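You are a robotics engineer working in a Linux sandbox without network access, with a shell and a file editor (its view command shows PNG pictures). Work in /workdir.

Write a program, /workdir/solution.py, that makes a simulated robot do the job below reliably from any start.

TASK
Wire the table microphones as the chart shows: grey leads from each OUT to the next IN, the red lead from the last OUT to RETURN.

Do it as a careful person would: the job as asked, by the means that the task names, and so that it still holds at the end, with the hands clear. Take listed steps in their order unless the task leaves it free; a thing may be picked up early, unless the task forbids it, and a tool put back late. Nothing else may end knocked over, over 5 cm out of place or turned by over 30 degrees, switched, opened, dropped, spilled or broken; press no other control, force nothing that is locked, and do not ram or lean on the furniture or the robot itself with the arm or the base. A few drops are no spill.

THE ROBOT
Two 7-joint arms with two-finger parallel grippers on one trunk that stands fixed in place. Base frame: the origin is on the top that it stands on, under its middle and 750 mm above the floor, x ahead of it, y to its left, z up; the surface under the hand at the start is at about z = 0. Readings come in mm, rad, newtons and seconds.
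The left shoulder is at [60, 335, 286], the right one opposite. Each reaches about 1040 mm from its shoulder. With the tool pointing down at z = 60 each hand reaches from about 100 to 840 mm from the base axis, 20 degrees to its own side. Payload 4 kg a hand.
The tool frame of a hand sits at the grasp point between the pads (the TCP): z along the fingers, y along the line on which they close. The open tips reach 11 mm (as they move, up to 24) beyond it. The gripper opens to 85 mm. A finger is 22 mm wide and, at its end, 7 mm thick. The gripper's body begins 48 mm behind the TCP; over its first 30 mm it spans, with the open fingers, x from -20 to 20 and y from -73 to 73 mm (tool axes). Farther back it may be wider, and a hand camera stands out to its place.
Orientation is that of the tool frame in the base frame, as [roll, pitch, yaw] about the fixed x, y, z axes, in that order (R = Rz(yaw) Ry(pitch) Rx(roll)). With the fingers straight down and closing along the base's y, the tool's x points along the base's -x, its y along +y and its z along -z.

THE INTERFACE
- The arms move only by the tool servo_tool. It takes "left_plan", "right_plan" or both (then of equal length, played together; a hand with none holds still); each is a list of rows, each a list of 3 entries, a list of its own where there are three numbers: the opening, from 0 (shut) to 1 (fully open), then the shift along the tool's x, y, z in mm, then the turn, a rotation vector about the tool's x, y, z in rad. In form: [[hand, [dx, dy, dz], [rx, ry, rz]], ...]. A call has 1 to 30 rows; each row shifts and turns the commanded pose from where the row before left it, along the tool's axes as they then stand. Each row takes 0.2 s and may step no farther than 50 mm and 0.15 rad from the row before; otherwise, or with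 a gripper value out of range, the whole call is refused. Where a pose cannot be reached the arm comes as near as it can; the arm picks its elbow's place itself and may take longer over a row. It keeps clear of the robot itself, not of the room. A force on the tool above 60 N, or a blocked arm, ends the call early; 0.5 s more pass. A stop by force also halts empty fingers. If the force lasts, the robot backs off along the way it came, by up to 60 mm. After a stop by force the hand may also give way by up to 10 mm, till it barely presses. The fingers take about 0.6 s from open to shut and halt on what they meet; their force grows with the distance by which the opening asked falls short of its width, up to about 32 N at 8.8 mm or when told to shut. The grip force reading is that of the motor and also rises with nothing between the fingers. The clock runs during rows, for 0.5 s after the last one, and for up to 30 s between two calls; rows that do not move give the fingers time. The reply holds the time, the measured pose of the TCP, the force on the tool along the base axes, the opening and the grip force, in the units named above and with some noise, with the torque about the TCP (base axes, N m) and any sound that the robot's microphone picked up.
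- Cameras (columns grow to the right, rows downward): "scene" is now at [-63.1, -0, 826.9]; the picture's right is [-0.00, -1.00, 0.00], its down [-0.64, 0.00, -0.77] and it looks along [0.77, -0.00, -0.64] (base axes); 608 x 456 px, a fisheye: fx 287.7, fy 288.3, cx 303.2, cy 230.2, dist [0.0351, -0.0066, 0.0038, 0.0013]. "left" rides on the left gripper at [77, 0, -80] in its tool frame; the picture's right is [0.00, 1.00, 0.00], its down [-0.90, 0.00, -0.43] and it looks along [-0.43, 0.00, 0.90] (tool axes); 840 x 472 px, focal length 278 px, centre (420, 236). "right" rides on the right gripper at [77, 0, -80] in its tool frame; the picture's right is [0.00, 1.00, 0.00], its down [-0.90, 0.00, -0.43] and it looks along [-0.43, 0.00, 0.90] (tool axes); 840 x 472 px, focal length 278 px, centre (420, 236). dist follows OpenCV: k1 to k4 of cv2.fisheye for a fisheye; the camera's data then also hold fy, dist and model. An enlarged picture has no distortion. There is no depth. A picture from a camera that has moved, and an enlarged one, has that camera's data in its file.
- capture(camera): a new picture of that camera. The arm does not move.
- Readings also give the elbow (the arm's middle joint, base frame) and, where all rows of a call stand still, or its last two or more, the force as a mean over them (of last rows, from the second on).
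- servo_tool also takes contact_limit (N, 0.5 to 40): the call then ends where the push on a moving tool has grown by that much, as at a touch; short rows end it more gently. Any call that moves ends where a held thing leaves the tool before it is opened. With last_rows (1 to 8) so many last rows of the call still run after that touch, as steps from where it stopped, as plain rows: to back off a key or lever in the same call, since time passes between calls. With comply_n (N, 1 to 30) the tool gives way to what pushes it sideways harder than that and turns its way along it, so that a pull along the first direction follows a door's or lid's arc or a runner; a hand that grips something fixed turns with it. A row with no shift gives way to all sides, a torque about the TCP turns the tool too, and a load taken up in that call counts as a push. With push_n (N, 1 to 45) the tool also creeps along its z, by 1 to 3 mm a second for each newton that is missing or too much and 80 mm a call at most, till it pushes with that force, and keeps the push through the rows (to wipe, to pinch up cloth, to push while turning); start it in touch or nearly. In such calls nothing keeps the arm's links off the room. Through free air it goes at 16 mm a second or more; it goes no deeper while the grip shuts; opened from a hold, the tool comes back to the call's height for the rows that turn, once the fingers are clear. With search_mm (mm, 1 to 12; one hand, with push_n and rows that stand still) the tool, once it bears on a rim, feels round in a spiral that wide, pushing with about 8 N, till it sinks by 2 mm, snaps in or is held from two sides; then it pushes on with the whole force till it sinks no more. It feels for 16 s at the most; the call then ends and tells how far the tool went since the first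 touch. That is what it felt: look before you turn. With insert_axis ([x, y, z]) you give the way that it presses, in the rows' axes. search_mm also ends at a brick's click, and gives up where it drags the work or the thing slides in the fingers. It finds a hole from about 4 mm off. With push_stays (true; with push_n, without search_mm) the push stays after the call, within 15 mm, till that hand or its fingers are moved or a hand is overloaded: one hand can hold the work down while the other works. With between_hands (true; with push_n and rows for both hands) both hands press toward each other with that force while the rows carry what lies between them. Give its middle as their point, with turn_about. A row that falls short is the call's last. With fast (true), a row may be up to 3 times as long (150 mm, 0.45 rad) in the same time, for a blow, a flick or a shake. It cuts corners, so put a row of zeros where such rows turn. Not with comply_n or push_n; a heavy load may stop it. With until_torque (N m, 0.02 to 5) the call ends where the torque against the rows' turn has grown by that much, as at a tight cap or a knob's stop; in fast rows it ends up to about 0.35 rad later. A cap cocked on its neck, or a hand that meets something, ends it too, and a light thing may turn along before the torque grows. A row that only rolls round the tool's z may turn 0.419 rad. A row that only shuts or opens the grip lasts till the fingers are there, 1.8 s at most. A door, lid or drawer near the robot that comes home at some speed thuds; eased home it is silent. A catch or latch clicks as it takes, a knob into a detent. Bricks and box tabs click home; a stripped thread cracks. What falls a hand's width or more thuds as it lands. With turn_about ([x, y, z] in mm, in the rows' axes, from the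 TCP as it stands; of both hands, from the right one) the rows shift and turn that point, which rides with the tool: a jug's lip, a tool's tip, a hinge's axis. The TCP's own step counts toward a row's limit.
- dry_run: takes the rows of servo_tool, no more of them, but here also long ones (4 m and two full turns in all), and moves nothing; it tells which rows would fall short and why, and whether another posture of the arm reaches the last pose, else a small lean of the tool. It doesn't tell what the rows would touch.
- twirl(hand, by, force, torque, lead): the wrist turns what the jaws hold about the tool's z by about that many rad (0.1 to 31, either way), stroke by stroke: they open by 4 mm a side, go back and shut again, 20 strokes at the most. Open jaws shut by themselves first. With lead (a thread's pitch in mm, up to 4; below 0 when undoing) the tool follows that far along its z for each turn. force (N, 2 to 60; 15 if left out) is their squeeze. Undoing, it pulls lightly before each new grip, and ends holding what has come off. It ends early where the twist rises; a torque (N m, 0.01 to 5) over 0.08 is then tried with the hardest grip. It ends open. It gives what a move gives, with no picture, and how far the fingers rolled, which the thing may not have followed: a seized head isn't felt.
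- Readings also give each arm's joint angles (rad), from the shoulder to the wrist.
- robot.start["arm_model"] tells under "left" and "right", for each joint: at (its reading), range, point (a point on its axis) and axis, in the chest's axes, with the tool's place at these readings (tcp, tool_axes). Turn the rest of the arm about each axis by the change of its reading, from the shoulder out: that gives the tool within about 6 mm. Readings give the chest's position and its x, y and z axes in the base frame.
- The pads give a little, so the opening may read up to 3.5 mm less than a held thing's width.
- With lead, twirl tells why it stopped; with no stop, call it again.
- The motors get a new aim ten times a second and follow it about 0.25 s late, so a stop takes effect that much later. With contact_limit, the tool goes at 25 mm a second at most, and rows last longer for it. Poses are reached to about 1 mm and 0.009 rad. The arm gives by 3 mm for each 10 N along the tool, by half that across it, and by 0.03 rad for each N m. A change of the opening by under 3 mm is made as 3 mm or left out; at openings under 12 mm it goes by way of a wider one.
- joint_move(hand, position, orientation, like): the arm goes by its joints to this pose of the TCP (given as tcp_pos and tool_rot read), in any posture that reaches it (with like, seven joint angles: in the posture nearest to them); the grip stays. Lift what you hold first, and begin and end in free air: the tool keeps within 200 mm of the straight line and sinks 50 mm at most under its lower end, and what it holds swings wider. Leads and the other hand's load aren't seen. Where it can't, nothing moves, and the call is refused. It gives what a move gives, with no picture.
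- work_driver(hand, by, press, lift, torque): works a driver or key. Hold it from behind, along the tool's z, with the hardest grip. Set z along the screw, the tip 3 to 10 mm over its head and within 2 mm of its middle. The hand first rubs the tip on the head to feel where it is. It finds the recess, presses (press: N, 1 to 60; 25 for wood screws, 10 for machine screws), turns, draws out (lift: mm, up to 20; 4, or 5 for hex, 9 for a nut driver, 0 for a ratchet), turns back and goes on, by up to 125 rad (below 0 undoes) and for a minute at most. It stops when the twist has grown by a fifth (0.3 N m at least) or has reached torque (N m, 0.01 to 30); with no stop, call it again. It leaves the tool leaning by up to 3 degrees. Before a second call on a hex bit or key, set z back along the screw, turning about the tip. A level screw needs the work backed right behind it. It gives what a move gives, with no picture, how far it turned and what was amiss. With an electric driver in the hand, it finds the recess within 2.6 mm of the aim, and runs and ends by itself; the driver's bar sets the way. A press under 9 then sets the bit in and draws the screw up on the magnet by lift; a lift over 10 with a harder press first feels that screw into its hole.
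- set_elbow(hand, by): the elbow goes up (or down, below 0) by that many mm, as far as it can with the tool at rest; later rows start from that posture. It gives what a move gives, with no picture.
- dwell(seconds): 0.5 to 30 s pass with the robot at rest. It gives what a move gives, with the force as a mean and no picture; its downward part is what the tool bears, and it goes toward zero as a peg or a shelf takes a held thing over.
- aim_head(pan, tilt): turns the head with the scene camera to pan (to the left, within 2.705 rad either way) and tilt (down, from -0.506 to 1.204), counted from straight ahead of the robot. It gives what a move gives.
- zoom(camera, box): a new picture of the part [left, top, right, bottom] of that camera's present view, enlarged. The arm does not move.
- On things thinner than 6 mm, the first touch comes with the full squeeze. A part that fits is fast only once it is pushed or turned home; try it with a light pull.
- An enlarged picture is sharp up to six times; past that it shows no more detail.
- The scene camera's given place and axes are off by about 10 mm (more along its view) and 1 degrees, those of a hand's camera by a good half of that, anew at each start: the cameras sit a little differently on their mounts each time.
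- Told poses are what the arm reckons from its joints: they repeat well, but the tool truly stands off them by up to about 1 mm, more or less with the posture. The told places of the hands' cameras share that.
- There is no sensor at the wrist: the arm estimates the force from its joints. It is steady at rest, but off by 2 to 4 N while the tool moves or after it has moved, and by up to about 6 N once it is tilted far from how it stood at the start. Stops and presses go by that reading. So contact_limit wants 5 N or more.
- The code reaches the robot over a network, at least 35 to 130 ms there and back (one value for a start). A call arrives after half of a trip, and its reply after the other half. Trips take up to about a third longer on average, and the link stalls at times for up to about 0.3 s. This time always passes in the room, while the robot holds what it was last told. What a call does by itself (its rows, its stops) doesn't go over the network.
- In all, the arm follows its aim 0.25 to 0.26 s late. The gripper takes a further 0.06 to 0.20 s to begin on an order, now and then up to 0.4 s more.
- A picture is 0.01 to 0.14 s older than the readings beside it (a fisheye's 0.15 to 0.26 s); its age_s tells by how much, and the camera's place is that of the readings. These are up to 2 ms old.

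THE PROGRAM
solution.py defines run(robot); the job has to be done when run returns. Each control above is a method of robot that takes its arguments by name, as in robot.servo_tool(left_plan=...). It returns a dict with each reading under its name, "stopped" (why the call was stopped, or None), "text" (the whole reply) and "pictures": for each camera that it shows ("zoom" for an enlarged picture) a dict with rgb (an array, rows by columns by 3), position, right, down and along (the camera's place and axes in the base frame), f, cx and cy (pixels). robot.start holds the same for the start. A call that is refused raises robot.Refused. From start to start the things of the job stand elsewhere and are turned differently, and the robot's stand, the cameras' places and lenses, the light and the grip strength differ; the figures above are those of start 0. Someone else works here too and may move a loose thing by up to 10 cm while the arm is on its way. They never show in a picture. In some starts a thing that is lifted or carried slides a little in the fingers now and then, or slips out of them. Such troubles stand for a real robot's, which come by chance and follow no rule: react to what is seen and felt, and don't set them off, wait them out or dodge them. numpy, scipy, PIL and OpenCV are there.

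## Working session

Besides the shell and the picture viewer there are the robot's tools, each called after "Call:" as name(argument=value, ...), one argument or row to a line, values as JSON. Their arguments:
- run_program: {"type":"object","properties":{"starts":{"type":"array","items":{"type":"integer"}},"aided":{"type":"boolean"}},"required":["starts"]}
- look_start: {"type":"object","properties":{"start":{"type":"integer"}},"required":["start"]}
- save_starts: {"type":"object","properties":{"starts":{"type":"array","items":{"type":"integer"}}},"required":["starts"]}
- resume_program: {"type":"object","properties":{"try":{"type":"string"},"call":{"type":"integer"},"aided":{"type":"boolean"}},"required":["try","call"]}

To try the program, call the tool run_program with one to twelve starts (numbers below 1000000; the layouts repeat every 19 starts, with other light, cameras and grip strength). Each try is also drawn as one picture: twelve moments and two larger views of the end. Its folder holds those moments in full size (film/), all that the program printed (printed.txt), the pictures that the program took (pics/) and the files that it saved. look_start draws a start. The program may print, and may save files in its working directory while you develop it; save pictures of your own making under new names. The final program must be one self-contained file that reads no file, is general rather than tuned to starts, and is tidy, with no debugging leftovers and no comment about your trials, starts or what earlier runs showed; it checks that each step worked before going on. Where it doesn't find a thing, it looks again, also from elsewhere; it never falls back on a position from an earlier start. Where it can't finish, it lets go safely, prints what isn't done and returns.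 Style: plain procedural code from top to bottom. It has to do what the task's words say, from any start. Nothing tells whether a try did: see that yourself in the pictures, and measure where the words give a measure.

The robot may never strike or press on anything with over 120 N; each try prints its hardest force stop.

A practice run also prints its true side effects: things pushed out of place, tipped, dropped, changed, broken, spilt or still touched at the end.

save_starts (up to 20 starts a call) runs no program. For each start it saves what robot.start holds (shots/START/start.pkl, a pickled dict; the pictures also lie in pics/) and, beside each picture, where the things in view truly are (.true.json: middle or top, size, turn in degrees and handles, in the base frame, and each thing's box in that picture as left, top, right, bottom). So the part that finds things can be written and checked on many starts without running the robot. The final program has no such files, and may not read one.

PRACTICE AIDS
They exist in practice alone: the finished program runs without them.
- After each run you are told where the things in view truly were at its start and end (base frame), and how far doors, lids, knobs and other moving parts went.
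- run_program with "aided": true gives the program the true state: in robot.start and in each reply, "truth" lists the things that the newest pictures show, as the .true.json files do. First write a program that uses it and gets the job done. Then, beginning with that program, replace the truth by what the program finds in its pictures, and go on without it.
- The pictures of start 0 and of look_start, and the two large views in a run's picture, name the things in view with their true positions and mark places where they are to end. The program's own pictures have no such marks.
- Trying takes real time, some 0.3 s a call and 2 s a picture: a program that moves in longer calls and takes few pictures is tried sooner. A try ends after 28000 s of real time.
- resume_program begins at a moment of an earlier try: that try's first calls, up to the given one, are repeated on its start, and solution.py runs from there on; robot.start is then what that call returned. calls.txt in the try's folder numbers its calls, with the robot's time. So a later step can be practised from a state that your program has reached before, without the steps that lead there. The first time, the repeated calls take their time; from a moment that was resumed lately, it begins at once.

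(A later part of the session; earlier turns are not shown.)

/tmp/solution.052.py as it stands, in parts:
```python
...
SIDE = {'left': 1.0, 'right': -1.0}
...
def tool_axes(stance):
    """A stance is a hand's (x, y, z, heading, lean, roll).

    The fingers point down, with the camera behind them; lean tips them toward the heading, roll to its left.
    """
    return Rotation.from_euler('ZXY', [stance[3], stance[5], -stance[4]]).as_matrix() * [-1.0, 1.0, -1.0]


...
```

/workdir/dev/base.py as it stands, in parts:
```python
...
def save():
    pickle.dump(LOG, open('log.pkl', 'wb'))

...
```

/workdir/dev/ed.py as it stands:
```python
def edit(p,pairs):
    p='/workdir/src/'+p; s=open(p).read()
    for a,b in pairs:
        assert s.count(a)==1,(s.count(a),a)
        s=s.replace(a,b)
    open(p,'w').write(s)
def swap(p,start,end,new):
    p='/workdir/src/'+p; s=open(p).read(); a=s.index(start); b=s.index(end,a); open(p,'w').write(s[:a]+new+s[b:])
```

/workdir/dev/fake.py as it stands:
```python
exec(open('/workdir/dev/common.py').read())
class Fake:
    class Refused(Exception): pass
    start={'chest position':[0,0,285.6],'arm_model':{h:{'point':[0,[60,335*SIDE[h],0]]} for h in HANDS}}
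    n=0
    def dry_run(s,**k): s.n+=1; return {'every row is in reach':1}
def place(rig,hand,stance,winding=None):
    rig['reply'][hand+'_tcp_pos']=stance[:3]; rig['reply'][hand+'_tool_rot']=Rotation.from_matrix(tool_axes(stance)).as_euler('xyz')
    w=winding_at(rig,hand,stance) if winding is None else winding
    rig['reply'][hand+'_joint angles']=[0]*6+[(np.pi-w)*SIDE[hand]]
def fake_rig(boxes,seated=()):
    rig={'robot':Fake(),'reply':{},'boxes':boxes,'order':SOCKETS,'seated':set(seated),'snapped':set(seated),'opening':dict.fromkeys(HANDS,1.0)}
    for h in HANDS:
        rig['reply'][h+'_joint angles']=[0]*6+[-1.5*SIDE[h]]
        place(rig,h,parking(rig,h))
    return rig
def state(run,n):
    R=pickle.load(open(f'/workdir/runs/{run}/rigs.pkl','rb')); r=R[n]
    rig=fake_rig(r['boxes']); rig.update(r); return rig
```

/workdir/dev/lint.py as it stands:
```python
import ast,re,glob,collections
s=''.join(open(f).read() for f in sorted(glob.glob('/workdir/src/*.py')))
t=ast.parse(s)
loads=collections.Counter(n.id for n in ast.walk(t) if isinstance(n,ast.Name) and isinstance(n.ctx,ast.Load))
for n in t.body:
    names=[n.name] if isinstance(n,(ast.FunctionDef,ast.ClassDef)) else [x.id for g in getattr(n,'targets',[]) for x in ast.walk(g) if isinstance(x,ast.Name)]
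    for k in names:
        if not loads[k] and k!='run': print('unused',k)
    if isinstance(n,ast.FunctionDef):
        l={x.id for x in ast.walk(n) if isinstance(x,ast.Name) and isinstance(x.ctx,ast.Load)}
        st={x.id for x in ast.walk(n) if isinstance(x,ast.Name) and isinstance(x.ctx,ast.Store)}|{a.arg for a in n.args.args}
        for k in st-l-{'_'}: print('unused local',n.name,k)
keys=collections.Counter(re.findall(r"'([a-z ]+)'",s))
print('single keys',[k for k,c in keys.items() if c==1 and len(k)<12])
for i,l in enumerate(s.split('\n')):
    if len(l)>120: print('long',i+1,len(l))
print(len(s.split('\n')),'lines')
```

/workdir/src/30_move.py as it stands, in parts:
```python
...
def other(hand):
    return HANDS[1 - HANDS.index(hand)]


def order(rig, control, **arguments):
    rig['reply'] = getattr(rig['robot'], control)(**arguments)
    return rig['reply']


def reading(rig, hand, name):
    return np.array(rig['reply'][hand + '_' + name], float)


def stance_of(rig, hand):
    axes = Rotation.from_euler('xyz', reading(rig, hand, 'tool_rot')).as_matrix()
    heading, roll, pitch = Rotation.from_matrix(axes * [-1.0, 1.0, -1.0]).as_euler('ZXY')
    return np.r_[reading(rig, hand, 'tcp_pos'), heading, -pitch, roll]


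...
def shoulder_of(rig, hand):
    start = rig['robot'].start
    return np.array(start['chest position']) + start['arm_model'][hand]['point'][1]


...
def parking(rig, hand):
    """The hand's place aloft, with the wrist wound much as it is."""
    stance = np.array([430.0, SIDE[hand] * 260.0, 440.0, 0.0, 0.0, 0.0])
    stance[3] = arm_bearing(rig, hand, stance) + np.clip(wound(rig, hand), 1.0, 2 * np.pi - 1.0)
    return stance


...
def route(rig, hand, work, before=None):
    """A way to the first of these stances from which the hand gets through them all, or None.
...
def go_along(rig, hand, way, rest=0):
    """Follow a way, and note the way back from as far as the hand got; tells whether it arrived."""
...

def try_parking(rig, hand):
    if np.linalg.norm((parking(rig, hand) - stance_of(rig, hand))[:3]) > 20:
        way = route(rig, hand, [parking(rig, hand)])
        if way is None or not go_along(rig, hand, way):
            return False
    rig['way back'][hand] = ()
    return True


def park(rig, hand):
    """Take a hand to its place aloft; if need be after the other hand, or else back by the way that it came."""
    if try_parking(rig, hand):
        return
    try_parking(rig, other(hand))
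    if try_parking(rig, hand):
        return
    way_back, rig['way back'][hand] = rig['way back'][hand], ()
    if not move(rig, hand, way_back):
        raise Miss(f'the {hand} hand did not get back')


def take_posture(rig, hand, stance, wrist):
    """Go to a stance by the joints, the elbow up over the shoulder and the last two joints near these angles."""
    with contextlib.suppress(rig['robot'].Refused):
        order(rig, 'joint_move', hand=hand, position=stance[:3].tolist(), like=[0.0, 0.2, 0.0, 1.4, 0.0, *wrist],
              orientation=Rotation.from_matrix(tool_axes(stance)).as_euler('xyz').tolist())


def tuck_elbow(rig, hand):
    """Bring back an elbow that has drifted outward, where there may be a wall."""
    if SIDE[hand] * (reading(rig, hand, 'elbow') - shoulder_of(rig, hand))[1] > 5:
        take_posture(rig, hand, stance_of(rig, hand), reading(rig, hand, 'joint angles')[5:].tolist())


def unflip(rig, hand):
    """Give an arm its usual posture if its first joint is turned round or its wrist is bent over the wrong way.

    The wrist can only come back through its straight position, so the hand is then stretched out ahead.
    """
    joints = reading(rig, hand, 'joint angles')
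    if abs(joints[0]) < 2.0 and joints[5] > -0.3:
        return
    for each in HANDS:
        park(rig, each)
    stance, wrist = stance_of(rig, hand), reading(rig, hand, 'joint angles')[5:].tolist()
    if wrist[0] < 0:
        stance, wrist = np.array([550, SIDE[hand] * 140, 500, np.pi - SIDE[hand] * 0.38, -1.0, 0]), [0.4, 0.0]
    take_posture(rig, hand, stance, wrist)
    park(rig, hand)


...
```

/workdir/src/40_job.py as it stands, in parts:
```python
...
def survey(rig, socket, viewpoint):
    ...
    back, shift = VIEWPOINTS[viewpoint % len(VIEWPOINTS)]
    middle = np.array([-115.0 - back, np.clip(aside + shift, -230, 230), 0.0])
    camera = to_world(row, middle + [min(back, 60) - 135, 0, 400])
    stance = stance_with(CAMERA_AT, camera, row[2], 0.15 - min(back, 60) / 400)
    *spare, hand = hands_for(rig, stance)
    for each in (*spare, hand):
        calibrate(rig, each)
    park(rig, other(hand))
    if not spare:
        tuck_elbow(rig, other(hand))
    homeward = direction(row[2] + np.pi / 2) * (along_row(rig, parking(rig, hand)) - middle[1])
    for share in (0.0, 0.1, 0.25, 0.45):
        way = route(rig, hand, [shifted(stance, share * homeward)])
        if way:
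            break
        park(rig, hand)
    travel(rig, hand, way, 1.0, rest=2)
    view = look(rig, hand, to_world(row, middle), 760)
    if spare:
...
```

```bash
cd /workdir && f=runs/053_start1047/log.txt; a=$(grep -n "serve (MIC 3,OUT) 2" $f | head -1 | cut -d: -f1); b=$(grep -n "serve (MIC 3,OUT) 3" $f | head -1 | cut -d: -f1); sed -n "${a},${b}p" $f | grep -E '^ *#[0-9]+ [LR] ' | cut -c1-150 | head -4;  sed -n "${a},${b}p" $f | grep -A400 "> plan_insertion" | cut -c1-250 | head -24; sed -n "${a},${b}p" $f | grep dry | sed -E 's/^ *#[0-9]+ dry [0-9]+ //; s/[0-9.]+/N/g' | cut -c1-150 | sort | uniq -c | sort -rn | head; for d in runs/0{3[1-7],4[4-8],51}_*; do n=${d##*start}; if [ $((n%19)) = 2 ]; then echo $d $(grep -c "> serve (MIC 3,OUT)" $d/log.txt); fi; done
```

```text
  #334 R 13 [430.6 -261.4 440.1] F [-0 -1 -0] w [26.8] el [130 -204 681] q [1.14 1.52]  
  #345 L 11 [246.8 -16.7 332.4] F [0 -2 1] w [85.2] el [76 266 701] q [1.41 1.99]  
  #348 L 8 [430.5 259.4 441.4] F [1 -1 0] w [85.2] el [121 278 699] q [0.79 2.14]  
    #639 R 18 [338.1 -405.5 85.6] F [0 -0 -0] w [20.8] el [370 -165 518] q [0.52 0.94]  
  > plan_insertion (MIC 3,OUT) [369.3 -408.8 -0.19] 4.6
    > route right [346.9 -323.5 78.98 0.02 0.1 0 ..]
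      #349 dry 9 every row is in reach
    < route ([430.6 -261.1 439.2 -1.83 -0 -0],[346.9 -323.5 78.98 -6.27 0.1 0])
    > route left ([455.1 -279.9 115.3 3.16 0 0.25],[455.1 -279.9 90.31 3.16 0 0.25]) ([430.6 -261.1 439.2 -1.83 -0 -0],[346.9 -323.5 78.98 -6.27 0.1 0])
      #350 dry 7 left hand would fall short: row 4, 5, 6, 7 (row 4: the arm would meet the other arm; short by 24.0 mm and 0.105 rad; another posture of the arm reaches the last pose)
      #351 dry 7 left hand would fall short: row 4, 5, 6, 7 (row 4: the arm would meet the other arm; short by 52.0 mm and 0.209 rad; another posture of the arm reaches the last pose)
      #352 dry 7 left hand would fall short: row 4, 5, 6, 7 (row 4: the arm would meet the other arm; short by 41.0 mm and 0.157 rad; another posture of the arm reaches the last pose)
    > route left ([458.9 -263.6 115.3 2.37 0 0.25],[458.9 -263.6 90.31 2.37 0 0.25]) ([430.6 -261.1 439.2 -1.83 -0 -0],[346.9 -323.5 78.98 -6.27 0.1 0])
      #353 dry 6 left hand would fall short: row 4, 5, 6 (row 4: the arm would meet the other arm; short by 294.0 mm and 0.803 rad; another posture of the arm reaches the last pose)
      #354 dry 6 left hand would fall short: row 4, 5, 6 (row 4: the arm would meet the other arm; short by 223.0 mm and 0.716 rad; another posture of the arm reaches the last pose)
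    > route left ([470.1 -279.7 115.3 0.02 0 -0.25],[470.1 -279.7 90.31 0.02 0 -0.25]) ([430.6 -261.1 439.2 -1.83 -0 -0],[346.9 -323.5 78.98 -6.27 0.1 0])
      #355 dry 6 left hand would fall short: row 4, 5, 6 (row 4: the arm would meet the other arm; short by 234.0 mm and 0.454 rad; another posture of the arm reaches the last pose)
      #356 dry 6 left hand would fall short: row 4, 5, 6 (row 4: the arm would meet the other arm; short by 353.0 mm and 0.593 rad; another posture of the arm reaches the last pose)
      #357 dry 6 left hand would fall short: row 4, 5, 6 (row 4: the arm would meet the other arm; short by 124.0 mm and 0.227 rad; another posture of the arm reaches the last pose)
    > route left ([443.4 -282.6 116 3.94 0.2 0],[443.4 -282.6 91.02 3.94 0.2 0]) ([430.6 -261.1 439.2 -1.83 -0 -0],[346.9 -323.5 78.98 -6.27 0.1 0])
      #358 dry 7 left hand would fall short: row 4, 5, 6, 7 (row 4: the arm would meet the other arm; short by 48.0 mm and 0.262 rad; no clear posture reaches the last pose from here; it does with the tool turned by [
      #359 dry 7 left hand would fall short: row 4, 5, 6, 7 (row 4: the arm would meet the other arm; short by 69.0 mm and 0.384 rad; no clear posture reaches the last pose from here; it does with the tool turned by [
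      #360 dry 7 left hand would fall short: row 4, 5, 6, 7 (row 4: the arm would meet the other arm; short by 55.0 mm and 0.332 rad; no clear posture reaches the last pose from here; it does with the tool turned by [
    > route left ([455.1 -277.7 116.7 4.73 0.35 0],[455.1 -277.7 91.66 4.73 0.35 0]) ([430.6 -261.1 439.2 -1.83 -0 -0],[346.9 -323.5 78.98 -6.27 0.1 0])
      #361 dry 8 left hand would fall short: row 6, 7, 8 (row 6: the arm would meet the other arm; short by 146.0 mm and 1.169 rad; another posture of the arm reaches the last pose)
      #362 dry 8 every row is in reach
    < route ([430.5 259.4 441.4 0.96 0 0],[455.1 -232.7 226.7 4.77 0.35 0],[455.1 -277.7 116.7 4.73 0.35 0])
    #363 dry 14 right hand would fall short: row 9, 10, 11, 12, 14 (row 9: the arm would meet the other arm; short by 53.0 mm and 0.122 rad; another posture of the arm reaches the last pose)
     73 left hand would fall short: row N, N, N (row N: the arm would meet the other arm; short by N mm and N rad; another posture of the arm reaches the last
     58 left hand would fall short: row N, N, N, N (row N: the arm would meet the other arm; short by N mm and N rad; another posture of the arm reaches the l
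     44 every row is in reach
     34 left hand would fall short: row N, N, N, N, N, N, N (row N: the arm would meet the other arm; short by N mm and N rad; no clear posture reaches the la
     28 left hand would fall short: row N, N, N, N, N, N, N (row N: the arm would meet the other arm; short by N mm and N rad; another posture of the arm reac
     14 left hand would fall short: row N, N, N, N, N, N, N, N (row N: the arm would meet the other arm; short by N mm and N rad; no clear posture reaches the
     13 left hand would fall short: row N, N, N, N, N, N, N, N (row N: the arm would meet the other arm; short by N mm and N rad; another posture of the arm r
      9 left hand would fall short: row N, N, N, N (row N: the arm would meet the other arm; short by N mm and N rad; no clear posture reaches the last pose f
      6 right hand would fall short: row N (row N: the arm would meet the other arm; short by N mm and N rad; another posture of the arm reaches the last pose
      6 left hand would fall short: row N (row N: the arm would meet the other arm; short by N mm and N rad; no clear posture reaches the last pose from here;
runs/031_start40 2
runs/033_start59 2
runs/033_start78 2
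runs/035_start1009 2
runs/037_start97 2
runs/044_start116 2
runs/044_start135 2
runs/047_start154 2
runs/047_start173 2
runs/048_start1028 2
runs/051_start211 2
```

```bash
cd /workdir && python - <<'E'
exec(open('dev/ed.py').read())
src=open('src/30_move.py').read()
a=src.index('def take_posture'); b=src.index('def unflip')
src=src[:a]+src[b:]
old=src[src.index('def try_parking'):src.index('def park(')]
new='''def take_posture(rig, hand, stance, wrist):
    """Go to a stance by the joints, the elbow up over the shoulder and the last two joints near these angles."""
    with contextlib.suppress(rig['robot'].Refused):
        order(rig, 'joint_move', hand=hand, position=stance[:3].tolist(), like=[0.0, 0.2, 0.0, 1.4, 0.0, *wrist],
              orientation=Rotation.from_matrix(tool_axes(stance)).as_euler('xyz').tolist())


def try_parking(rig, hand):
    """Go aloft, and bring back an elbow that has drifted outward, toward a wall, or into the other arm's way."""
    if np.linalg.norm((parking(rig, hand) - stance_of(rig, hand))[:3]) > 20:
        way = route(rig, hand, [parking(rig, hand)])
        if way is None or not go_along(rig, hand, way):
            return False
    rig['way back'][hand] = ()
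    if not -45 < SIDE[hand] * (reading(rig, hand, 'elbow') - shoulder_of(rig, hand))[1] < 5:
        take_posture(rig, hand, stance_of(rig, hand), reading(rig, hand, 'joint angles')[5:].tolist())
    return True


'''
open('src/30_move.py','w').write(src.replace(old,new))
edit('40_job.py',[('''    if not spare:
        tuck_elbow(rig, other(hand))
''','')])
E
./build.sh && python dev/lint.py | head -3; python -c "print([(n,n%19) for n in (230,249,268,239,258,277,243,262,281,245,264,283)])"
```

```text
1530 solution.py
unused local reachable plan
single keys ['cx', 'cy', 'stopped', 'point', 'elbow', 'down', 'along', 'position', 'snap', 'heard', ' ']
1442 lines
[(230, 2), (249, 2), (268, 2), (239, 11), (258, 11), (277, 11), (243, 15), (262, 15), (281, 15), (245, 17), (264, 17), (283, 17)]
```

Call:
run_program(
  starts=[230,249,268,239,258,243,262,245,264,231],
)

```text
start 230: the program ran to its end; ended at 607 s after 336 calls; force stops 0; side effects: none; picture: runs/054_start230/film.png
truly, at the start (base frame, mm): short grey lead middle [227.0, 162.0, 3.0]; grey plug middle [278.0, 235.0, 7.0], turned -65.0 degrees; grey plug middle [316.0, 153.0, 7.0], turned -65.0 degrees; short grey lead middle [233.0, 18.0, 3.0]; grey plug middle [314.0, 56.0, 7.0], turned -95.0 degrees; grey plug middle [306.0, -34.0, 7.0], turned -95.0 degrees; short grey lead middle [173.0, -191.0, 3.0]; grey plug middle [254.0, -155.0, 7.0], turned -97.0 degrees; grey plug middle [244.0, -245.0, 7.0], turned -96.0 degrees; long red lead middle [328.0, -108.0, 4.0]; red plug middle [359.0, 211.0, 7.0], turned -85.0 degrees; red plug middle [418.0, -417.0, 7.0], turned -85.0 degrees; green table microphone middle [488.0, -147.0, 126.0], turned -90.0 degrees; blue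 table microphone middle [488.0, -322.0, 126.0], turned -89.0 degrees; yellow table microphone middle [477.0, 24.0, 126.0], turned -95.0 degrees; wiring chart middle [683.0, -54.0, 133.0], turned -92.0 degrees
truly, at the end (base frame, mm): short grey lead middle [327.0, 124.0, 19.0]; grey plug middle [420.0, 173.0, 30.0], turned -80.0 degrees; grey plug middle [386.0, 65.0, 30.0], turned -95.0 degrees; short grey lead middle [312.0, -58.0, 20.0]; grey plug middle [380.0, 0.0, 30.0], turned -95.0 degrees; grey plug middle [394.0, -116.0, 30.0], turned -89.0 degrees; short grey lead middle [318.0, -237.0, 20.0]; grey plug middle [395.0, -181.0, 30.0], turned -89.0 degrees; grey plug middle [393.0, -291.0, 30.0], turned -89.0 degrees; long red lead middle [326.0, -78.0, 11.0]; red plug middle [406.0, 252.0, 30.0], turned -80.0 degrees; red plug middle [395.0, -357.0, 30.0], turned -89.0 degrees; blue table microphone middle [488.0, -322.0, 126.0], turned -89.0 degrees; control unit middle [488.0, 226.0, 39.0], turned -80.0 degrees; green table microphone middle [489.0, -147.0, 126.0], turned -89.0 degrees; grooved post middle [430.0, 515.0, 114.0], turned 90.0 degrees
MIC 1 OUT - another lead lies over the plug
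All eight plugs are in.
real 483 cpu 55

start 249: the program ran to its end; ended at 566 s after 321 calls; force stops 0; side effects: none; picture: runs/054_start249/film.png
truly, at the start (base frame, mm): short grey lead middle [227.0, 162.0, 3.0]; grey plug middle [278.0, 235.0, 7.0], turned -65.0 degrees; grey plug middle [316.0, 153.0, 7.0], turned -65.0 degrees; short grey lead middle [233.0, 18.0, 3.0]; grey plug middle [314.0, 56.0, 7.0], turned -95.0 degrees; grey plug middle [306.0, -34.0, 7.0], turned -95.0 degrees; short grey lead middle [173.0, -191.0, 3.0]; grey plug middle [254.0, -155.0, 7.0], turned -97.0 degrees; grey plug middle [244.0, -245.0, 7.0], turned -96.0 degrees; long red lead middle [328.0, -108.0, 4.0]; red plug middle [359.0, 211.0, 7.0], turned -85.0 degrees; red plug middle [418.0, -417.0, 7.0], turned -85.0 degrees; control unit middle [488.0, 225.0, 39.0], turned -80.0 degrees; green table microphone middle [488.0, -147.0, 126.0], turned -90.0 degrees; black knob middle [410.0, 375.0, 13.0], turned 90.0 degrees; blue table microphone middle [488.0, -322.0, 126.0], turned -89.0 degrees
truly, at the end (base frame, mm): short grey lead middle [327.0, 124.0, 19.0]; grey plug middle [420.0, 173.0, 30.0], turned -80.0 degrees; grey plug middle [386.0, 66.0, 30.0], turned -95.0 degrees; short grey lead middle [313.0, -60.0, 20.0]; grey plug middle [381.0, 0.0, 30.0], turned -95.0 degrees; grey plug middle [396.0, -117.0, 30.0], turned -87.0 degrees; short grey lead middle [320.0, -237.0, 20.0]; grey plug middle [399.0, -183.0, 30.0], turned -88.0 degrees; grey plug middle [394.0, -291.0, 30.0], turned -89.0 degrees; long red lead middle [326.0, -78.0, 10.0]; red plug middle [406.0, 252.0, 30.0], turned -80.0 degrees; red plug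 middle [395.0, -357.0, 30.0], turned -89.0 degrees; blue table microphone middle [489.0, -322.0, 126.0], turned -89.0 degrees; control unit middle [488.0, 226.0, 39.0], turned -80.0 degrees; green table microphone middle [491.0, -145.0, 126.0], turned -87.0 degrees; grooved post middle [430.0, 515.0, 114.0], turned 90.0 degrees
MIC 3 IN - the holding hand did not meet the top of the box
All eight plugs are in.
real 458 cpu 53

start 268: the program ran to its end; ended at 597 s after 337 calls; force stops 0; side effects: none; picture: runs/054_start268/film.png
truly, at the start (base frame, mm): short grey lead middle [227.0, 162.0, 3.0]; grey plug middle [278.0, 235.0, 7.0], turned -65.0 degrees; grey plug middle [316.0, 153.0, 7.0], turned -65.0 degrees; short grey lead middle [233.0, 18.0, 3.0]; grey plug middle [314.0, 56.0, 7.0], turned -95.0 degrees; grey plug middle [306.0, -34.0, 7.0], turned -95.0 degrees; short grey lead middle [172.0, -191.0, 3.0]; grey plug middle [254.0, -156.0, 7.0], turned -97.0 degrees; grey plug middle [244.0, -245.0, 7.0], turned -97.0 degrees; long red lead middle [328.0, -108.0, 4.0]; red plug middle [360.0, 210.0, 7.0], turned -85.0 degrees; red plug middle [418.0, -417.0, 7.0], turned -85.0 degrees; green table microphone middle [488.0, -147.0, 126.0], turned -90.0 degrees; blue table microphone middle [488.0, -322.0, 126.0], turned -89.0 degrees; control unit middle [488.0, 225.0, 39.0], turned -80.0 degrees; yellow table microphone middle [477.0, 24.0, 126.0], turned -95.0 degrees
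truly, at the end (base frame, mm): short grey lead middle [327.0, 123.0, 19.0]; grey plug middle [420.0, 173.0, 30.0], turned -80.0 degrees; grey plug middle [386.0, 65.0, 30.0], turned -95.0 degrees; short grey lead middle [312.0, -60.0, 20.0]; grey plug middle [380.0, -1.0, 30.0], turned -95.0 degrees; grey plug middle [395.0, -117.0, 30.0], turned -88.0 degrees; short grey lead middle [319.0, -238.0, 20.0]; grey plug middle [397.0, -183.0, 30.0], turned -88.0 degrees; grey plug middle [394.0, -291.0, 30.0], turned -89.0 degrees; long red lead middle [326.0, -78.0, 11.0]; red plug middle [406.0, 251.0, 29.0], turned -80.0 degrees; red plug middle [395.0, -357.0, 30.0], turned -89.0 degrees; blue table microphone middle [489.0, -322.0, 126.0], turned -89.0 degrees; control unit middle [488.0, 225.0, 39.0], turned -80.0 degrees; grooved post middle [430.0, 515.0, 114.0], turned 90.0 degrees; green table microphone middle [490.0, -146.0, 126.0], turned -88.0 degrees
MIC 3 IN - the holding hand did not meet the top of the box
All eight plugs are in.
real 483 cpu 53

start 239: the program ran to its end; ended at 494 s after 302 calls; force stops 0; side effects: none; picture: runs/054_start239/film.png
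truly, at the start (base frame, mm): short grey lead middle [217.0, 106.0, 4.0]; grey plug middle [279.0, 166.0, 7.0], turned -82.0 degrees; grey plug middle [309.0, 57.0, 7.0], turned -97.0 degrees; short grey lead middle [247.0, -37.0, 5.0]; grey plug middle [324.0, 10.0, 7.0], turned -88.0 degrees; grey plug middle [325.0, -84.0, 7.0], turned -91.0 degrees; short grey lead middle [237.0, -161.0, 6.0]; grey plug middle [324.0, -132.0, 7.0], turned -99.0 degrees; grey plug middle [303.0, -218.0, 7.0], turned -99.0 degrees; long red lead middle [265.0, 30.0, 2.0]; red plug middle [416.0, 333.0, 7.0], turned -95.0 degrees; red plug middle [363.0, -295.0, 7.0], turned -95.0 degrees; blue table microphone middle [492.0, -297.0, 126.0], turned -93.0 degrees; green table microphone middle [483.0, -122.0, 126.0], turned -94.0 degrees; control unit middle [462.0, 221.0, 39.0], turned -90.0 degrees; wiring chart middle [680.0, -43.0, 133.0], turned -90.0 degrees
truly, at the end (base frame, mm): short grey lead middle [318.0, 120.0, 22.0]; grey plug middle [385.0, 181.0, 30.0], turned -89.0 degrees; grey plug middle [402.0, 64.0, 30.0], turned -91.0 degrees; short grey lead middle [320.0, -39.0, 20.0]; grey plug middle [402.0, -2.0, 30.0], turned -90.0 degrees; grey plug middle [392.0, -84.0, 30.0], turned -93.0 degrees; short grey lead middle [318.0, -203.0, 21.0]; grey plug middle [388.0, -150.0, 30.0], turned -94.0 degrees; grey plug middle [400.0, -260.0, 30.0], turned -93.0 degrees; long red lead middle [269.0, -13.0, 7.0]; red plug middle [385.0, 261.0, 30.0], turned -90.0 degrees; red plug middle [397.0, -326.0, 30.0], turned -93.0 degrees; blue table microphone middle [493.0, -298.0, 126.0], turned -93.0 degrees; control unit middle [462.0, 221.0, 39.0], turned -90.0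 degrees; grooved post middle [430.0, 515.0, 114.0], turned 90.0 degrees; green table microphone middle [484.0, -122.0, 126.0], turned -93.0 degrees
All eight plugs are in.
real 443 cpu 48

start 258: the program ran to its end; ended at 512 s after 308 calls; force stops 0; side effects: none; picture: runs/054_start258/film.png
truly, at the start (base frame, mm): short grey lead middle [217.0, 106.0, 4.0]; grey plug middle [279.0, 166.0, 7.0], turned -82.0 degrees; grey plug middle [309.0, 57.0, 7.0], turned -97.0 degrees; short grey lead middle [247.0, -37.0, 5.0]; grey plug middle [324.0, 10.0, 7.0], turned -88.0 degrees; grey plug middle [325.0, -84.0, 7.0], turned -91.0 degrees; short grey lead middle [237.0, -161.0, 6.0]; grey plug middle [324.0, -132.0, 7.0], turned -99.0 degrees; grey plug middle [303.0, -218.0, 7.0], turned -99.0 degrees; long red lead middle [265.0, 30.0, 2.0]; red plug middle [416.0, 333.0, 7.0], turned -95.0 degrees; red plug middle [363.0, -295.0, 7.0], turned -95.0 degrees; blue table microphone middle [492.0, -297.0, 126.0], turned -93.0 degrees; green table microphone middle [483.0, -122.0, 126.0], turned -94.0 degrees; control unit middle [462.0, 221.0, 39.0], turned -90.0 degrees; wiring chart middle [680.0, -43.0, 133.0], turned -90.0 degrees
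truly, at the end (base frame, mm): short grey lead middle [318.0, 120.0, 20.0]; grey plug middle [385.0, 181.0, 30.0], turned -90.0 degrees; grey plug middle [402.0, 64.0, 30.0], turned -90.0 degrees; short grey lead middle [320.0, -37.0, 20.0]; grey plug middle [402.0, -2.0, 30.0], turned -90.0 degrees; grey plug middle [392.0, -82.0, 30.0], turned -94.0 degrees; short grey lead middle [317.0, -203.0, 20.0]; grey plug middle [387.0, -148.0, 30.0], turned -94.0 degrees; grey plug middle [400.0, -261.0, 30.0], turned -92.0 degrees; long red lead middle [271.0, -14.0, 7.0]; red plug middle [385.0, 261.0, 30.0], turned -90.0 degrees; red plug middle [398.0, -327.0, 30.0], turned -93.0 degrees; blue table microphone middle [493.0, -298.0, 126.0], turned -92.0 degrees; control unit middle [462.0, 221.0, 39.0], turned -90.0 degrees; grooved post middle [430.0, 515.0, 114.0], turned 90.0 degrees; green table microphone middle [483.0, -122.0, 126.0], turned -94.0 degrees
All eight plugs are in.
real 443 cpu 49

start 243: the program ran to its end; ended at 410 s after 271 calls; force stops 0; side effects: none; picture: runs/054_start243/film.png
truly, at the start (base frame, mm): short grey lead middle [272.0, 95.0, 3.0]; grey plug middle [346.0, 126.0, 7.0], turned -86.0 degrees; grey plug middle [353.0, 37.0, 7.0], turned -88.0 degrees; short grey lead middle [188.0, 2.0, 3.0]; grey plug middle [274.0, 31.0, 7.0], turned -102.0 degrees; grey plug middle [252.0, -61.0, 7.0], turned -104.0 degrees; short grey lead middle [232.0, -207.0, 5.0]; grey plug middle [305.0, -178.0, 7.0], turned -103.0 degrees; grey plug middle [311.0, -255.0, 7.0], turned -94.0 degrees; long red lead middle [234.0, -93.0, 3.0]; red plug middle [346.0, 224.0, 7.0], turned -88.0 degrees; red plug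 middle [360.0, -406.0, 7.0], turned -91.0 degrees; green table microphone middle [478.0, -146.0, 126.0], turned -96.0 degrees; blue table microphone middle [485.0, -311.0, 126.0], turned -85.0 degrees; control unit middle [471.0, 204.0, 39.0], turned -99.0 degrees; yellow table microphone middle [493.0, 31.0, 126.0], turned -91.0 degrees
truly, at the end (base frame, mm): short grey lead middle [272.0, 95.0, 3.0]; grey plug middle [346.0, 126.0, 7.0], turned -86.0 degrees; grey plug middle [353.0, 37.0, 7.0], turned -88.0 degrees; short grey lead middle [188.0, 2.0, 3.0]; grey plug middle [274.0, 31.0, 7.0], turned -102.0 degrees; grey plug middle [252.0, -61.0, 7.0], turned -104.0 degrees; short grey lead middle [232.0, -207.0, 5.0]; grey plug middle [305.0, -178.0, 7.0], turned -103.0 degrees; grey plug middle [311.0, -255.0, 7.0], turned -94.0 degrees; long red lead middle [234.0, -93.0, 3.0]; red plug middle [346.0, 224.0, 7.0], turned -88.0 degrees; red plug middle [360.0, -406.0, 7.0], turned -91.0 degrees; blue table microphone middle [485.0, -311.0, 126.0], turned -85.0 degrees; control unit middle [471.0, 204.0, 39.0], turned -99.0 degrees; grooved post middle [430.0, 515.0, 114.0], turned 90.0 degrees; green table microphone middle [478.0, -146.0, 126.0], turned -96.0 degrees
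CONTROL OUT - the sockets of CONTROL are not where they were
CONTROL OUT - the sockets of CONTROL are not where they were
CONTROL OUT - the sockets of CONTROL are not where they were
CONTROL OUT - the sockets of CONTROL are not where they were
CONTROL OUT - the sockets of CONTROL are not where they were
CONTROL OUT - the sockets of CONTROL are not where they were
CONTROL OUT - the sockets of CONTROL are not where they were
CONTROL OUT - the sockets of CONTROL are not where they were
CONTROL OUT - the sockets of CONTROL are not where they were
CONTROL OUT - the sockets of CONTROL are not where they were
CONTROL OUT - the sockets of CONTROL are not where they were
CONTROL OUT - the sockets of CONTROL are not where they were
CONTROL OUT - the sockets of CONTROL are not where they were
CONTROL OUT - the sockets of CONTROL are not where they were
CONTROL OUT - the sockets of CONTROL are not where they were
CONTROL OUT - the sockets of CONTROL are not where they were
CONTROL OUT - the sockets of CONTROL are not where they were
CONTROL OUT - the sockets of CONTROL are not where they were
CONTROL OUT - the sockets of CONTROL are not where they were
CONTROL OUT - the sockets of CONTROL are not where they were
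CONTROL OUT - the sockets of CONTROL are not where they were
CONTROL OUT - the sockets of CONTROL are not where they were
Not plugged in: CONTROL OUT, MIC 1 IN, MIC 1 OUT, MIC 2 IN, MIC 2 OUT, MIC 3 IN, MIC 3 OUT, CONTROL RETURN
real 355 cpu 116

start 262: the program ran to its end; ended at 596 s after 337 calls; force stops 0; side effects: none; picture: runs/054_start262/film.png
truly, at the start (base frame, mm): short grey lead middle [272.0, 95.0, 3.0]; grey plug middle [346.0, 127.0, 7.0], turned -86.0 degrees; grey plug middle [353.0, 37.0, 7.0], turned -88.0 degrees; short grey lead middle [188.0, 3.0, 3.0]; grey plug middle [274.0, 31.0, 7.0], turned -102.0 degrees; grey plug middle [252.0, -60.0, 7.0], turned -104.0 degrees; short grey lead middle [232.0, -207.0, 5.0]; grey plug middle [305.0, -178.0, 7.0], turned -103.0 degrees; grey plug middle [311.0, -255.0, 7.0], turned -94.0 degrees; long red lead middle [234.0, -93.0, 3.0]; red plug middle [346.0, 224.0, 7.0], turned -88.0 degrees; red plug middle [360.0, -406.0, 7.0], turned -91.0 degrees; control unit middle [471.0, 204.0, 39.0], turned -99.0 degrees; yellow table microphone middle [493.0, 32.0, 126.0], turned -91.0 degrees; green table microphone middle [478.0, -146.0, 126.0], turned -96.0 degrees; black knob middle [410.0, 375.0, 13.0], turned 90.0 degrees
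truly, at the end (base frame, mm): short grey lead middle [319.0, 142.0, 21.0]; grey plug middle [389.0, 177.0, 30.0], turned -99.0 degrees; grey plug middle [399.0, 67.0, 30.0], turned -92.0 degrees; short grey lead middle [317.0, -43.0, 15.0]; grey plug middle [398.0, 1.0, 30.0], turned -91.0 degrees; grey plug middle [388.0, -104.0, 30.0], turned -95.0 degrees; short grey lead middle [310.0, -229.0, 21.0]; grey plug middle [382.0, -170.0, 30.0], turned -95.0 degrees; grey plug middle [389.0, -286.0, 30.0], turned -86.0 degrees; long red lead middle [286.0, -67.0, 8.0]; red plug middle [402.0, 256.0, 30.0], turned -99.0 degrees; red plug middle [394.0, -351.0, 30.0], turned -85.0 degrees; blue table microphone middle [485.0, -311.0, 126.0], turned -85.0 degrees; control unit middle [471.0, 204.0, 39.0], turned -99.0 degrees; green table microphone middle [479.0, -145.0, 126.0], turned -95.0 degrees; grooved post middle [430.0, 515.0, 114.0], turned 90.0 degrees
MIC 2 IN - the plug did not snap in
MIC 3 IN - the left hand did not get through
All eight plugs are in.
real 512 cpu 54

start 245: the program ran to its end; ended at 521 s after 315 calls; force stops 0; side effects: none; picture: runs/054_start245/film.png
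truly, at the start (base frame, mm): short grey lead middle [257.0, 156.0, 3.0]; grey plug middle [340.0, 188.0, 7.0], turned -99.0 degrees; grey plug middle [326.0, 99.0, 7.0], turned -99.0 degrees; short grey lead middle [244.0, -58.0, 3.0]; grey plug middle [297.0, 15.0, 7.0], turned -66.0 degrees; grey plug middle [333.0, -68.0, 7.0], turned -66.0 degrees; short grey lead middle [199.0, -204.0, 3.0]; grey plug middle [264.0, -142.0, 7.0], turned -77.0 degrees; grey plug middle [284.0, -230.0, 7.0], turned -77.0 degrees; long red lead middle [181.0, -66.0, 2.0]; red plug middle [317.0, 243.0, 7.0], turned -93.0 degrees; red plug middle [288.0, -386.0, 7.0], turned -93.0 degrees; green table microphone middle [488.0, -147.0, 126.0], turned -90.0 degrees; blue table microphone middle [473.0, -297.0, 126.0], turned -87.0 degrees; control unit middle [455.0, 223.0, 39.0], turned -88.0 degrees; yellow table microphone middle [484.0, 22.0, 126.0], turned -92.0 degrees
truly, at the end (base frame, mm): short grey lead middle [310.0, 117.0, 21.0]; grey plug middle [380.0, 180.0, 30.0], turned -88.0 degrees; grey plug middle [391.0, 58.0, 30.0], turned -92.0 degrees; short grey lead middle [315.0, -61.0, 21.0]; grey plug middle [389.0, -8.0, 30.0], turned -91.0 degrees; grey plug middle [393.0, -115.0, 30.0], turned -90.0 degrees; short grey lead middle [314.0, -224.0, 20.0]; grey plug middle [394.0, -180.0, 30.0], turned -90.0 degrees; grey plug middle [388.0, -269.0, 30.0], turned -89.0 degrees; long red lead middle [229.0, -49.0, 8.0]; red plug middle [377.0, 260.0, 30.0], turned -88.0 degrees; red plug middle [387.0, -335.0, 30.0], turned -92.0 degrees; blue table microphone middle [482.0, -304.0, 126.0], turned -92.0 degrees; control unit middle [455.0, 223.0, 39.0], turned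 -88.0 degrees; green table microphone middle [488.0, -147.0, 126.0], turned -90.0 degrees; grooved post middle [430.0, 515.0, 114.0], turned 90.0 degrees
All eight plugs are in.
real 460 cpu 49

start 264: the program ran to its end; ended at 527 s after 316 calls; force stops 0; side effects: none; picture: runs/054_start264/film.png
truly, at the start (base frame, mm): short grey lead middle [257.0, 156.0, 3.0]; grey plug middle [340.0, 188.0, 7.0], turned -99.0 degrees; grey plug middle [326.0, 99.0, 7.0], turned -99.0 degrees; short grey lead middle [244.0, -58.0, 3.0]; grey plug middle [297.0, 15.0, 7.0], turned -66.0 degrees; grey plug middle [333.0, -68.0, 7.0], turned -66.0 degrees; short grey lead middle [199.0, -204.0, 3.0]; grey plug middle [264.0, -142.0, 7.0], turned -77.0 degrees; grey plug middle [284.0, -230.0, 7.0], turned -77.0 degrees; long red lead middle [181.0, -66.0, 2.0]; red plug middle [317.0, 243.0, 7.0], turned -93.0 degrees; red plug middle [288.0, -386.0, 7.0], turned -93.0 degrees; green table microphone middle [488.0, -147.0, 126.0], turned -90.0 degrees; control unit middle [455.0, 223.0, 39.0], turned -88.0 degrees; yellow table microphone middle [484.0, 22.0, 126.0], turned -92.0 degrees; blue table microphone middle [473.0, -297.0, 126.0], turned -87.0 degrees
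truly, at the end (base frame, mm): short grey lead middle [310.0, 117.0, 21.0]; grey plug middle [380.0, 180.0, 30.0], turned -88.0 degrees; grey plug middle [391.0, 58.0, 30.0], turned -92.0 degrees; short grey lead middle [315.0, -63.0, 21.0]; grey plug middle [389.0, -8.0, 30.0], turned -91.0 degrees; grey plug middle [394.0, -117.0, 30.0], turned -89.0 degrees; short grey lead middle [315.0, -223.0, 20.0]; grey plug middle [396.0, -182.0, 30.0], turned -90.0 degrees; grey plug middle [387.0, -267.0, 30.0], turned -90.0 degrees; long red lead middle [227.0, -47.0, 7.0]; red plug middle [377.0, 260.0, 30.0], turned -88.0 degrees; red plug middle [384.0, -332.0, 30.0], turned -93.0 degrees; blue table microphone middle [480.0, -304.0, 126.0], turned -93.0 degrees; control unit middle [455.0, 223.0, 39.0], turned -88.0 degrees; green table microphone middle [489.0, -147.0, 126.0], turned -88.0 degrees; grooved post middle [430.0, 515.0, 114.0], turned 90.0 degrees
All eight plugs are in.
real 447 cpu 48

start 231: the program ran to its end; ended at 409 s after 265 calls; force stops 0; side effects: none; picture: runs/054_start231/film.png
truly, at the start (base frame, mm): short grey lead middle [646.0, 109.0, 3.0]; grey plug middle [638.0, 20.0, 7.0], turned 145.0 degrees; grey plug middle [565.0, 73.0, 7.0], turned 145.0 degrees; short grey lead middle [405.0, 99.0, 3.0]; grey plug middle [416.0, 10.0, 7.0], turned 157.0 degrees; grey plug middle [333.0, 46.0, 7.0], turned 157.0 degrees; short grey lead middle [198.0, 156.0, 3.0]; grey plug middle [275.0, 111.0, 7.0], turned -151.0 degrees; grey plug middle [197.0, 67.0, 7.0], turned -151.0 degrees; long red lead middle [417.0, 196.0, 2.0]; red plug middle [703.0, 16.0, 7.0], turned 169.0 degrees; red plug middle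 [85.0, 138.0, 7.0], turned 169.0 degrees; yellow table microphone middle [489.0, -139.0, 126.0], turned -175.0 degrees; wiring chart middle [410.0, -331.0, 133.0], turned -179.0 degrees; green table microphone middle [303.0, -138.0, 126.0], turned 177.0 degrees; control unit middle [664.0, -130.0, 39.0], turned -180.0 degrees
truly, at the end (base frame, mm): short grey lead middle [568.0, 28.0, 20.0]; grey plug middle [624.0, -53.0, 30.0], turned -180.0 degrees; grey plug middle [514.0, -42.0, 30.0], turned -175.0 degrees; short grey lead middle [392.0, 29.0, 20.0]; grey plug middle [448.0, -48.0, 30.0], turned -175.0 degrees; grey plug middle [340.0, -47.0, 30.0], turned 180.0 degrees; short grey lead middle [231.0, 32.0, 20.0]; grey plug middle [274.0, -47.0, 30.0], turned 177.0 degrees; grey plug middle [177.0, -43.0, 30.0], turned 174.0 degrees; long red lead middle [416.0, 113.0, 7.0]; red plug middle [704.0, -53.0, 30.0], turned -180.0 degrees; red plug middle [111.0, -36.0, 30.0], turned 174.0 degrees; wiring chart middle [410.0, -331.0, 133.0], turned -179.0 degrees; yellow table microphone middle [490.0, -139.0, 126.0], turned -175.0 degrees; green table microphone middle [306.0, -141.0, 126.0], turned 180.0 degrees
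All eight plugs are in.
real 395 cpu 48
```

```bash
cd /workdir && f=runs/054_start243/log.txt; grep -E 'fit_box|fit_camera|MISS|look |find_box' $f | cut -c1-170 | head -36; ls runs/054_start243/pics/*.png | head -12 | tr '\n' ' '
```

```text
  look 0 survey call 17
  > fit_box MIC 1 [404.6 31.21 -0.03]
  < fit_box [409.3 30.24 -0.02]
  > fit_box MIC 2 [391.9 -137.8 -0.11]
  < fit_box [395.3 -140.3 -0.1]
  > fit_box MIC 3 [399.8 -318.9 0.09]
  < fit_box [402.7 -321.6 0.08]
  look 1 survey call 22
  > fit_box MIC 1 [405.4 34.34 -0.02]
  < fit_box [408.2 34.33 -0.02]
  > fit_box MIC 2 [391.9 -133.9 -0.1]
  < fit_box [394.5 -135.9 -0.1]
    look 2 measure_box call 29
    > fit_box CONTROL [395.9 236.7 -0.03]
    < fit_box None
  < measure_box MISS the sockets of CONTROL are not where they were
< serve MISS the sockets of CONTROL are not where they were
  look 3 survey call 32
  > fit_box MIC 1 [404.2 36.42 -0.02]
  < fit_box [407.3 34.87 -0.02]
    look 4 measure_box call 39
    > fit_box CONTROL [395.9 236.7 -0.03]
    < fit_box None
  < measure_box MISS the sockets of CONTROL are not where they were
< serve MISS the sockets of CONTROL are not where they were
  look 5 survey call 42
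    look 6 measure_box call 49
    > fit_box CONTROL [395.9 236.7 -0.03]
    < fit_box None
  < measure_box MISS the sockets of CONTROL are not where they were
< serve MISS the sockets of CONTROL are not where they were
  look 7 survey call 52
  > fit_box MIC 1 [403.3 34.97 -0.02]
  < fit_box [407.4 34.35 -0.02]
  > fit_box MIC 2 [390.7 -133.5 -0.1]
  < fit_box [393.8 -136 -0.1]
runs/054_start243/pics/000_left.png runs/054_start243/pics/000_right.png runs/054_start243/pics/000_scene.png runs/054_start243/pics/005_zoom.png runs/054_start243/pics/010_zoom.png runs/054_start243/pics/017_zoom.png runs/054_start243/pics/021_zoom.png runs/054_start243/pics/027_zoom.png runs/054_start243/pics/036_zoom.png runs/054_start243/pics/039_zoom.png runs/054_start243/pics/048_zoom.png runs/054_start243/pics/051_zoom.png 
```

```bash
cd /workdir && python - <<'E'
from PIL import Image, ImageDraw
names=['005','021','027','036','039','051']
W,H=640,360
im=Image.new('RGB',(W*2,H*3))
for i,n in enumerate(names):
    p=Image.open(f'runs/054_start243/pics/{n}_zoom.png').resize((W,H)); ImageDraw.Draw(p).text((5,5),n,fill=(255,0,0))
    im.paste(p,((i%2)*W,(i//2)*H))
im.save('/tmp/s243.png')
E
cat dev/hooked.txt; ls dev
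```

```text
serve sort_out crossed_pair choose_plug plan_insertion plan_fetching plan_shift plan_clearing plan_pull hold_down route measure_box pick_plug push_home shift_plug pull_cable make_room clear_away is_covered find_plugs fit_box is_seated
a1.py
ba1.py
ba2.py
base.py
c1.py
cal.pkl
common.py
diag.py
e1.py
e2.py
e3.py
e4.py
e5.py
e6.py
e7.py
e8.py
ed.py
elb.py
elb2.py
fake.py
g1.py
g2.py
hook.py
hooked.txt
ih.pkl
ih_data.py
ih_fit.py
ih_view.py
k1.py
k2.py
k3.py
k4.py
k5.py
k6.py
lint.py
mkresume.py
pl.sh
pl1.py
ps2.py
pstat.py
pushes.py
resume.py
roll.py
scramble.py
sheet.py
sl.sh
t_ch.py
t_fing.py
t_fit.py
t_loop.py
t_ord.py
t_row.py
t_row2.py
t_share.py
t_sur.py
t_x.py
v_any.py
v_at.py
v_ih.py
v_inhand.py
v_map.py
v_runs.py
v_sur.py
v_x.py
x1.py
x2.py
```

View /tmp/s243.png

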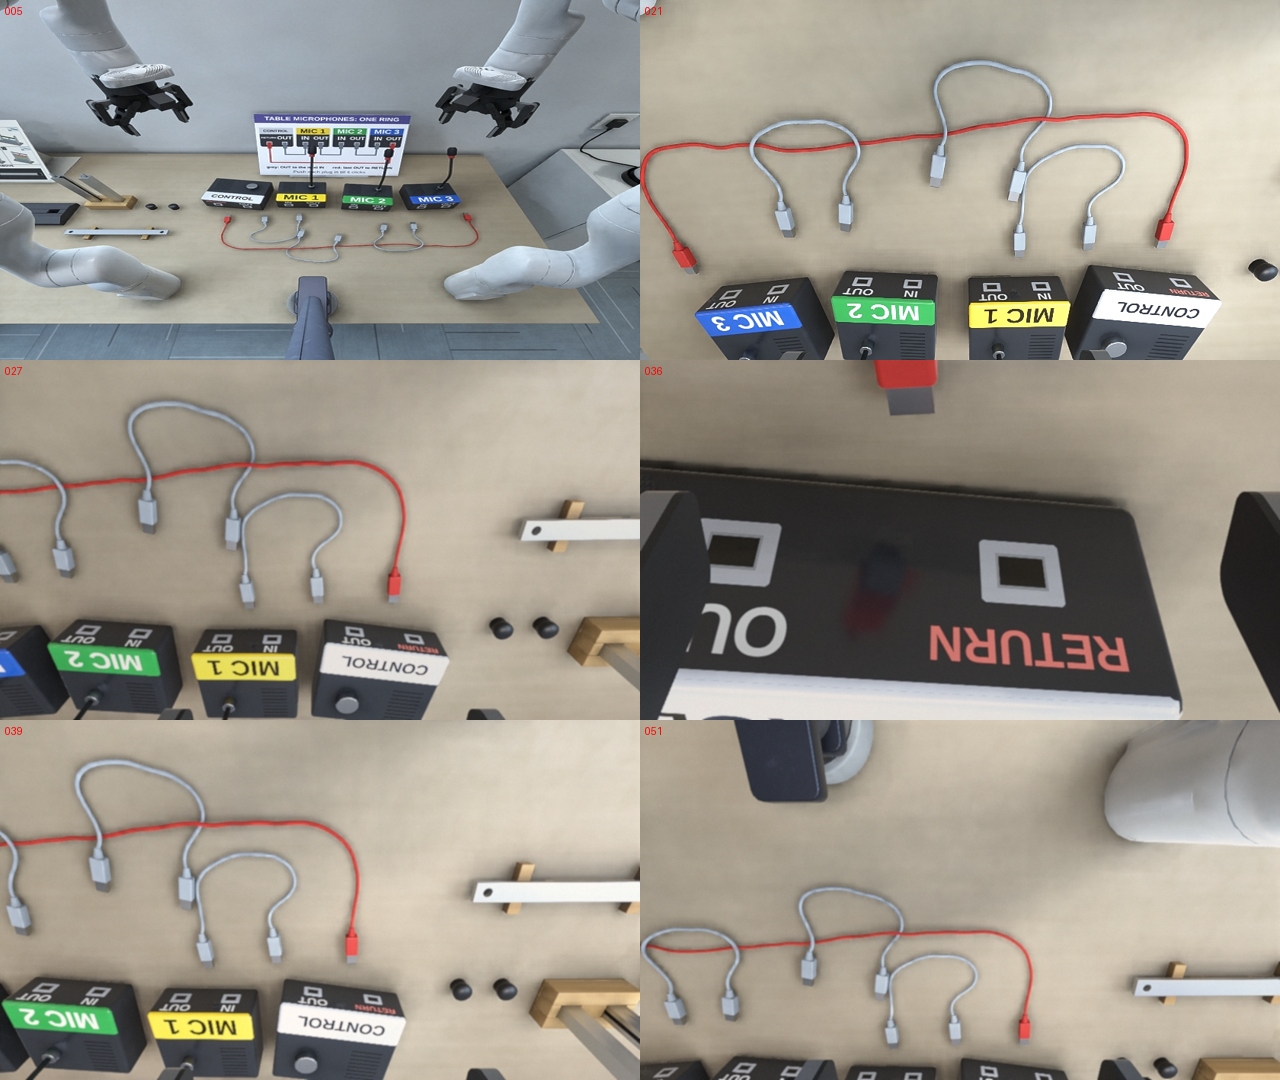

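```bash
cd /workdir && cat dev/t_sur.py | head -40; grep -n "def " dev/common.py dev/v_runs.py | head -20; sed -n 1,25p dev/v_runs.py; ls runs/*/views.pkl | wc -l; df -h . | tail -1
```

```text
exec(open('/workdir/dev/common.py').read())
import time
ims=[]
for f in sorted(glob.glob('runs/01[12]_start*/log.pkl')):
    s=int(f.split('start')[1].split('/')[0]); D=pickle.load(open(f,'rb')); B,P=truth(s)
    V=[l['view'] for l in D['log'] if l['tag']=='survey']
    boxes=dict(D['boxes']); out=[]; t0=time.time()
    for n,v in zip(BOXES,(V[0],V[0],V[1],V[1])):
        b=find_box(v,n,boxes[n])
        if b is None: out.append('none'); continue
        c=fit_box(v,n,b); boxes[n]=b if c is None else c
        ref=B.get(n,boxes[n])
        g=lambda b:'None' if b is None else '%.0f,%.0f,%.0f'%(*to_own(ref,[*b[:2],0])[:2],np.degrees(wrap(b[2]-ref[2])))
        out.append(g(b)+'/'+g(c))
    for v,side in zip(V[:2],(170,-170)):
        corner=np.r_[to_world(D['row'],[-340,side-340,0])[:2],D['row'][2]]
        T=map_table(v,boxes,corner,420,680)
        im=np.uint8(np.dstack([T['red']*255,T['grey']*200,T['bulky']*160+T['taken']*60]))
        errs=[]
        for col in('grey','red'):
            Q=find_plugs(T,col,np.arange(-np.pi,np.pi,np.pi/18))
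            for q in Q:
                t=min((p for c,p in P if c==col),key=lambda p:np.linalg.norm(p[:2]-q[:2]))
                errs.append('%.0f,%.0f,%.0f'%(*(to_own(t,[*q[:2],0])[:2]),np.degrees(wrap(q[2]-t[2]))))
                a=to_own(corner,to_world(q,[[0,0,0],[35,0,0]]))[:,1::-1].astype(int)
                cv2.arrowedLine(im,tuple(a[0]),tuple(a[1]),(255,255,255),1)
            if col=='grey':
                L=[]
                for i,q in enumerate(Q):
                    st=follow_cable(T,'grey',boot_of(q),310)
                    cs=sorted(round(link_cost(st,p)) for j,p in enumerate(Q) if j!=i)
                    p=min((p for p in Q if p is not q),key=lambda p:link_cost(st,p))
                    ln=3+3*int(np.argmin([(c+np.linalg.norm(e[:,:2]-boot_of(p)[:2],axis=1)).min() for e,c,_ in st]))
                    L.append(cs[:2])
                    for p in cable_run(st,72): cv2.circle(im,tuple(to_own(corner,[*p[:2],0])[1::-1].astype(int)),0,(255,0,255))
        print(s,len(errs),str(L).replace(' ',''))
        ims.append(im)
tile('pics/a.png',ims,4,480)
dev/common.py:4:def load(p):
dev/common.py:7:def truth(s):
dev/common.py:20:def tile(name,ims,c,w=None):
dev/common.py:26:def views(run_dir):
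dev/common.py:35:def rgb(v):
exec(open('/workdir/dev/fake.py').read())
ims=[]
for run in sys.argv[1:]:
    run,_,i=run.partition(':')
    v=views('/workdir/runs/'+run)[int(i or 0)]; im=rgb(v).copy(); rig=fake_rig(v['boxes'])
    row=row_of(rig); m=to_own(row,v['target'])
    table=map_table(v,rig['boxes'],beyond(row,m[0]-200,m[1]-350),420,700)
    plugs=loose_plugs(rig,'grey',table,v)
    for k,p in enumerate(plugs):
        c=[(255,0,0),(0,200,0),(0,0,255),(255,0,255),(0,200,200),(255,128,0),(0,0,0)][k%7]
        for q in project(v,cable_of(table,'grey',p,120)*[1,1,0]+[0,0,5.5])[::2]: cv2.circle(im,tuple(np.int32(q+.5)),1,c,-1)
        cv2.circle(im,tuple(np.int32(project(v,np.r_[p[:2],5.5]))),4,c,1)
    cv2.putText(im,run,(5,25),0,0.7,(255,255,0),2); ims.append(im[:380])
tile('/tmp/v.png',ims,2)
191
/dev/vda        252G  7.2G   74G   9% /
```

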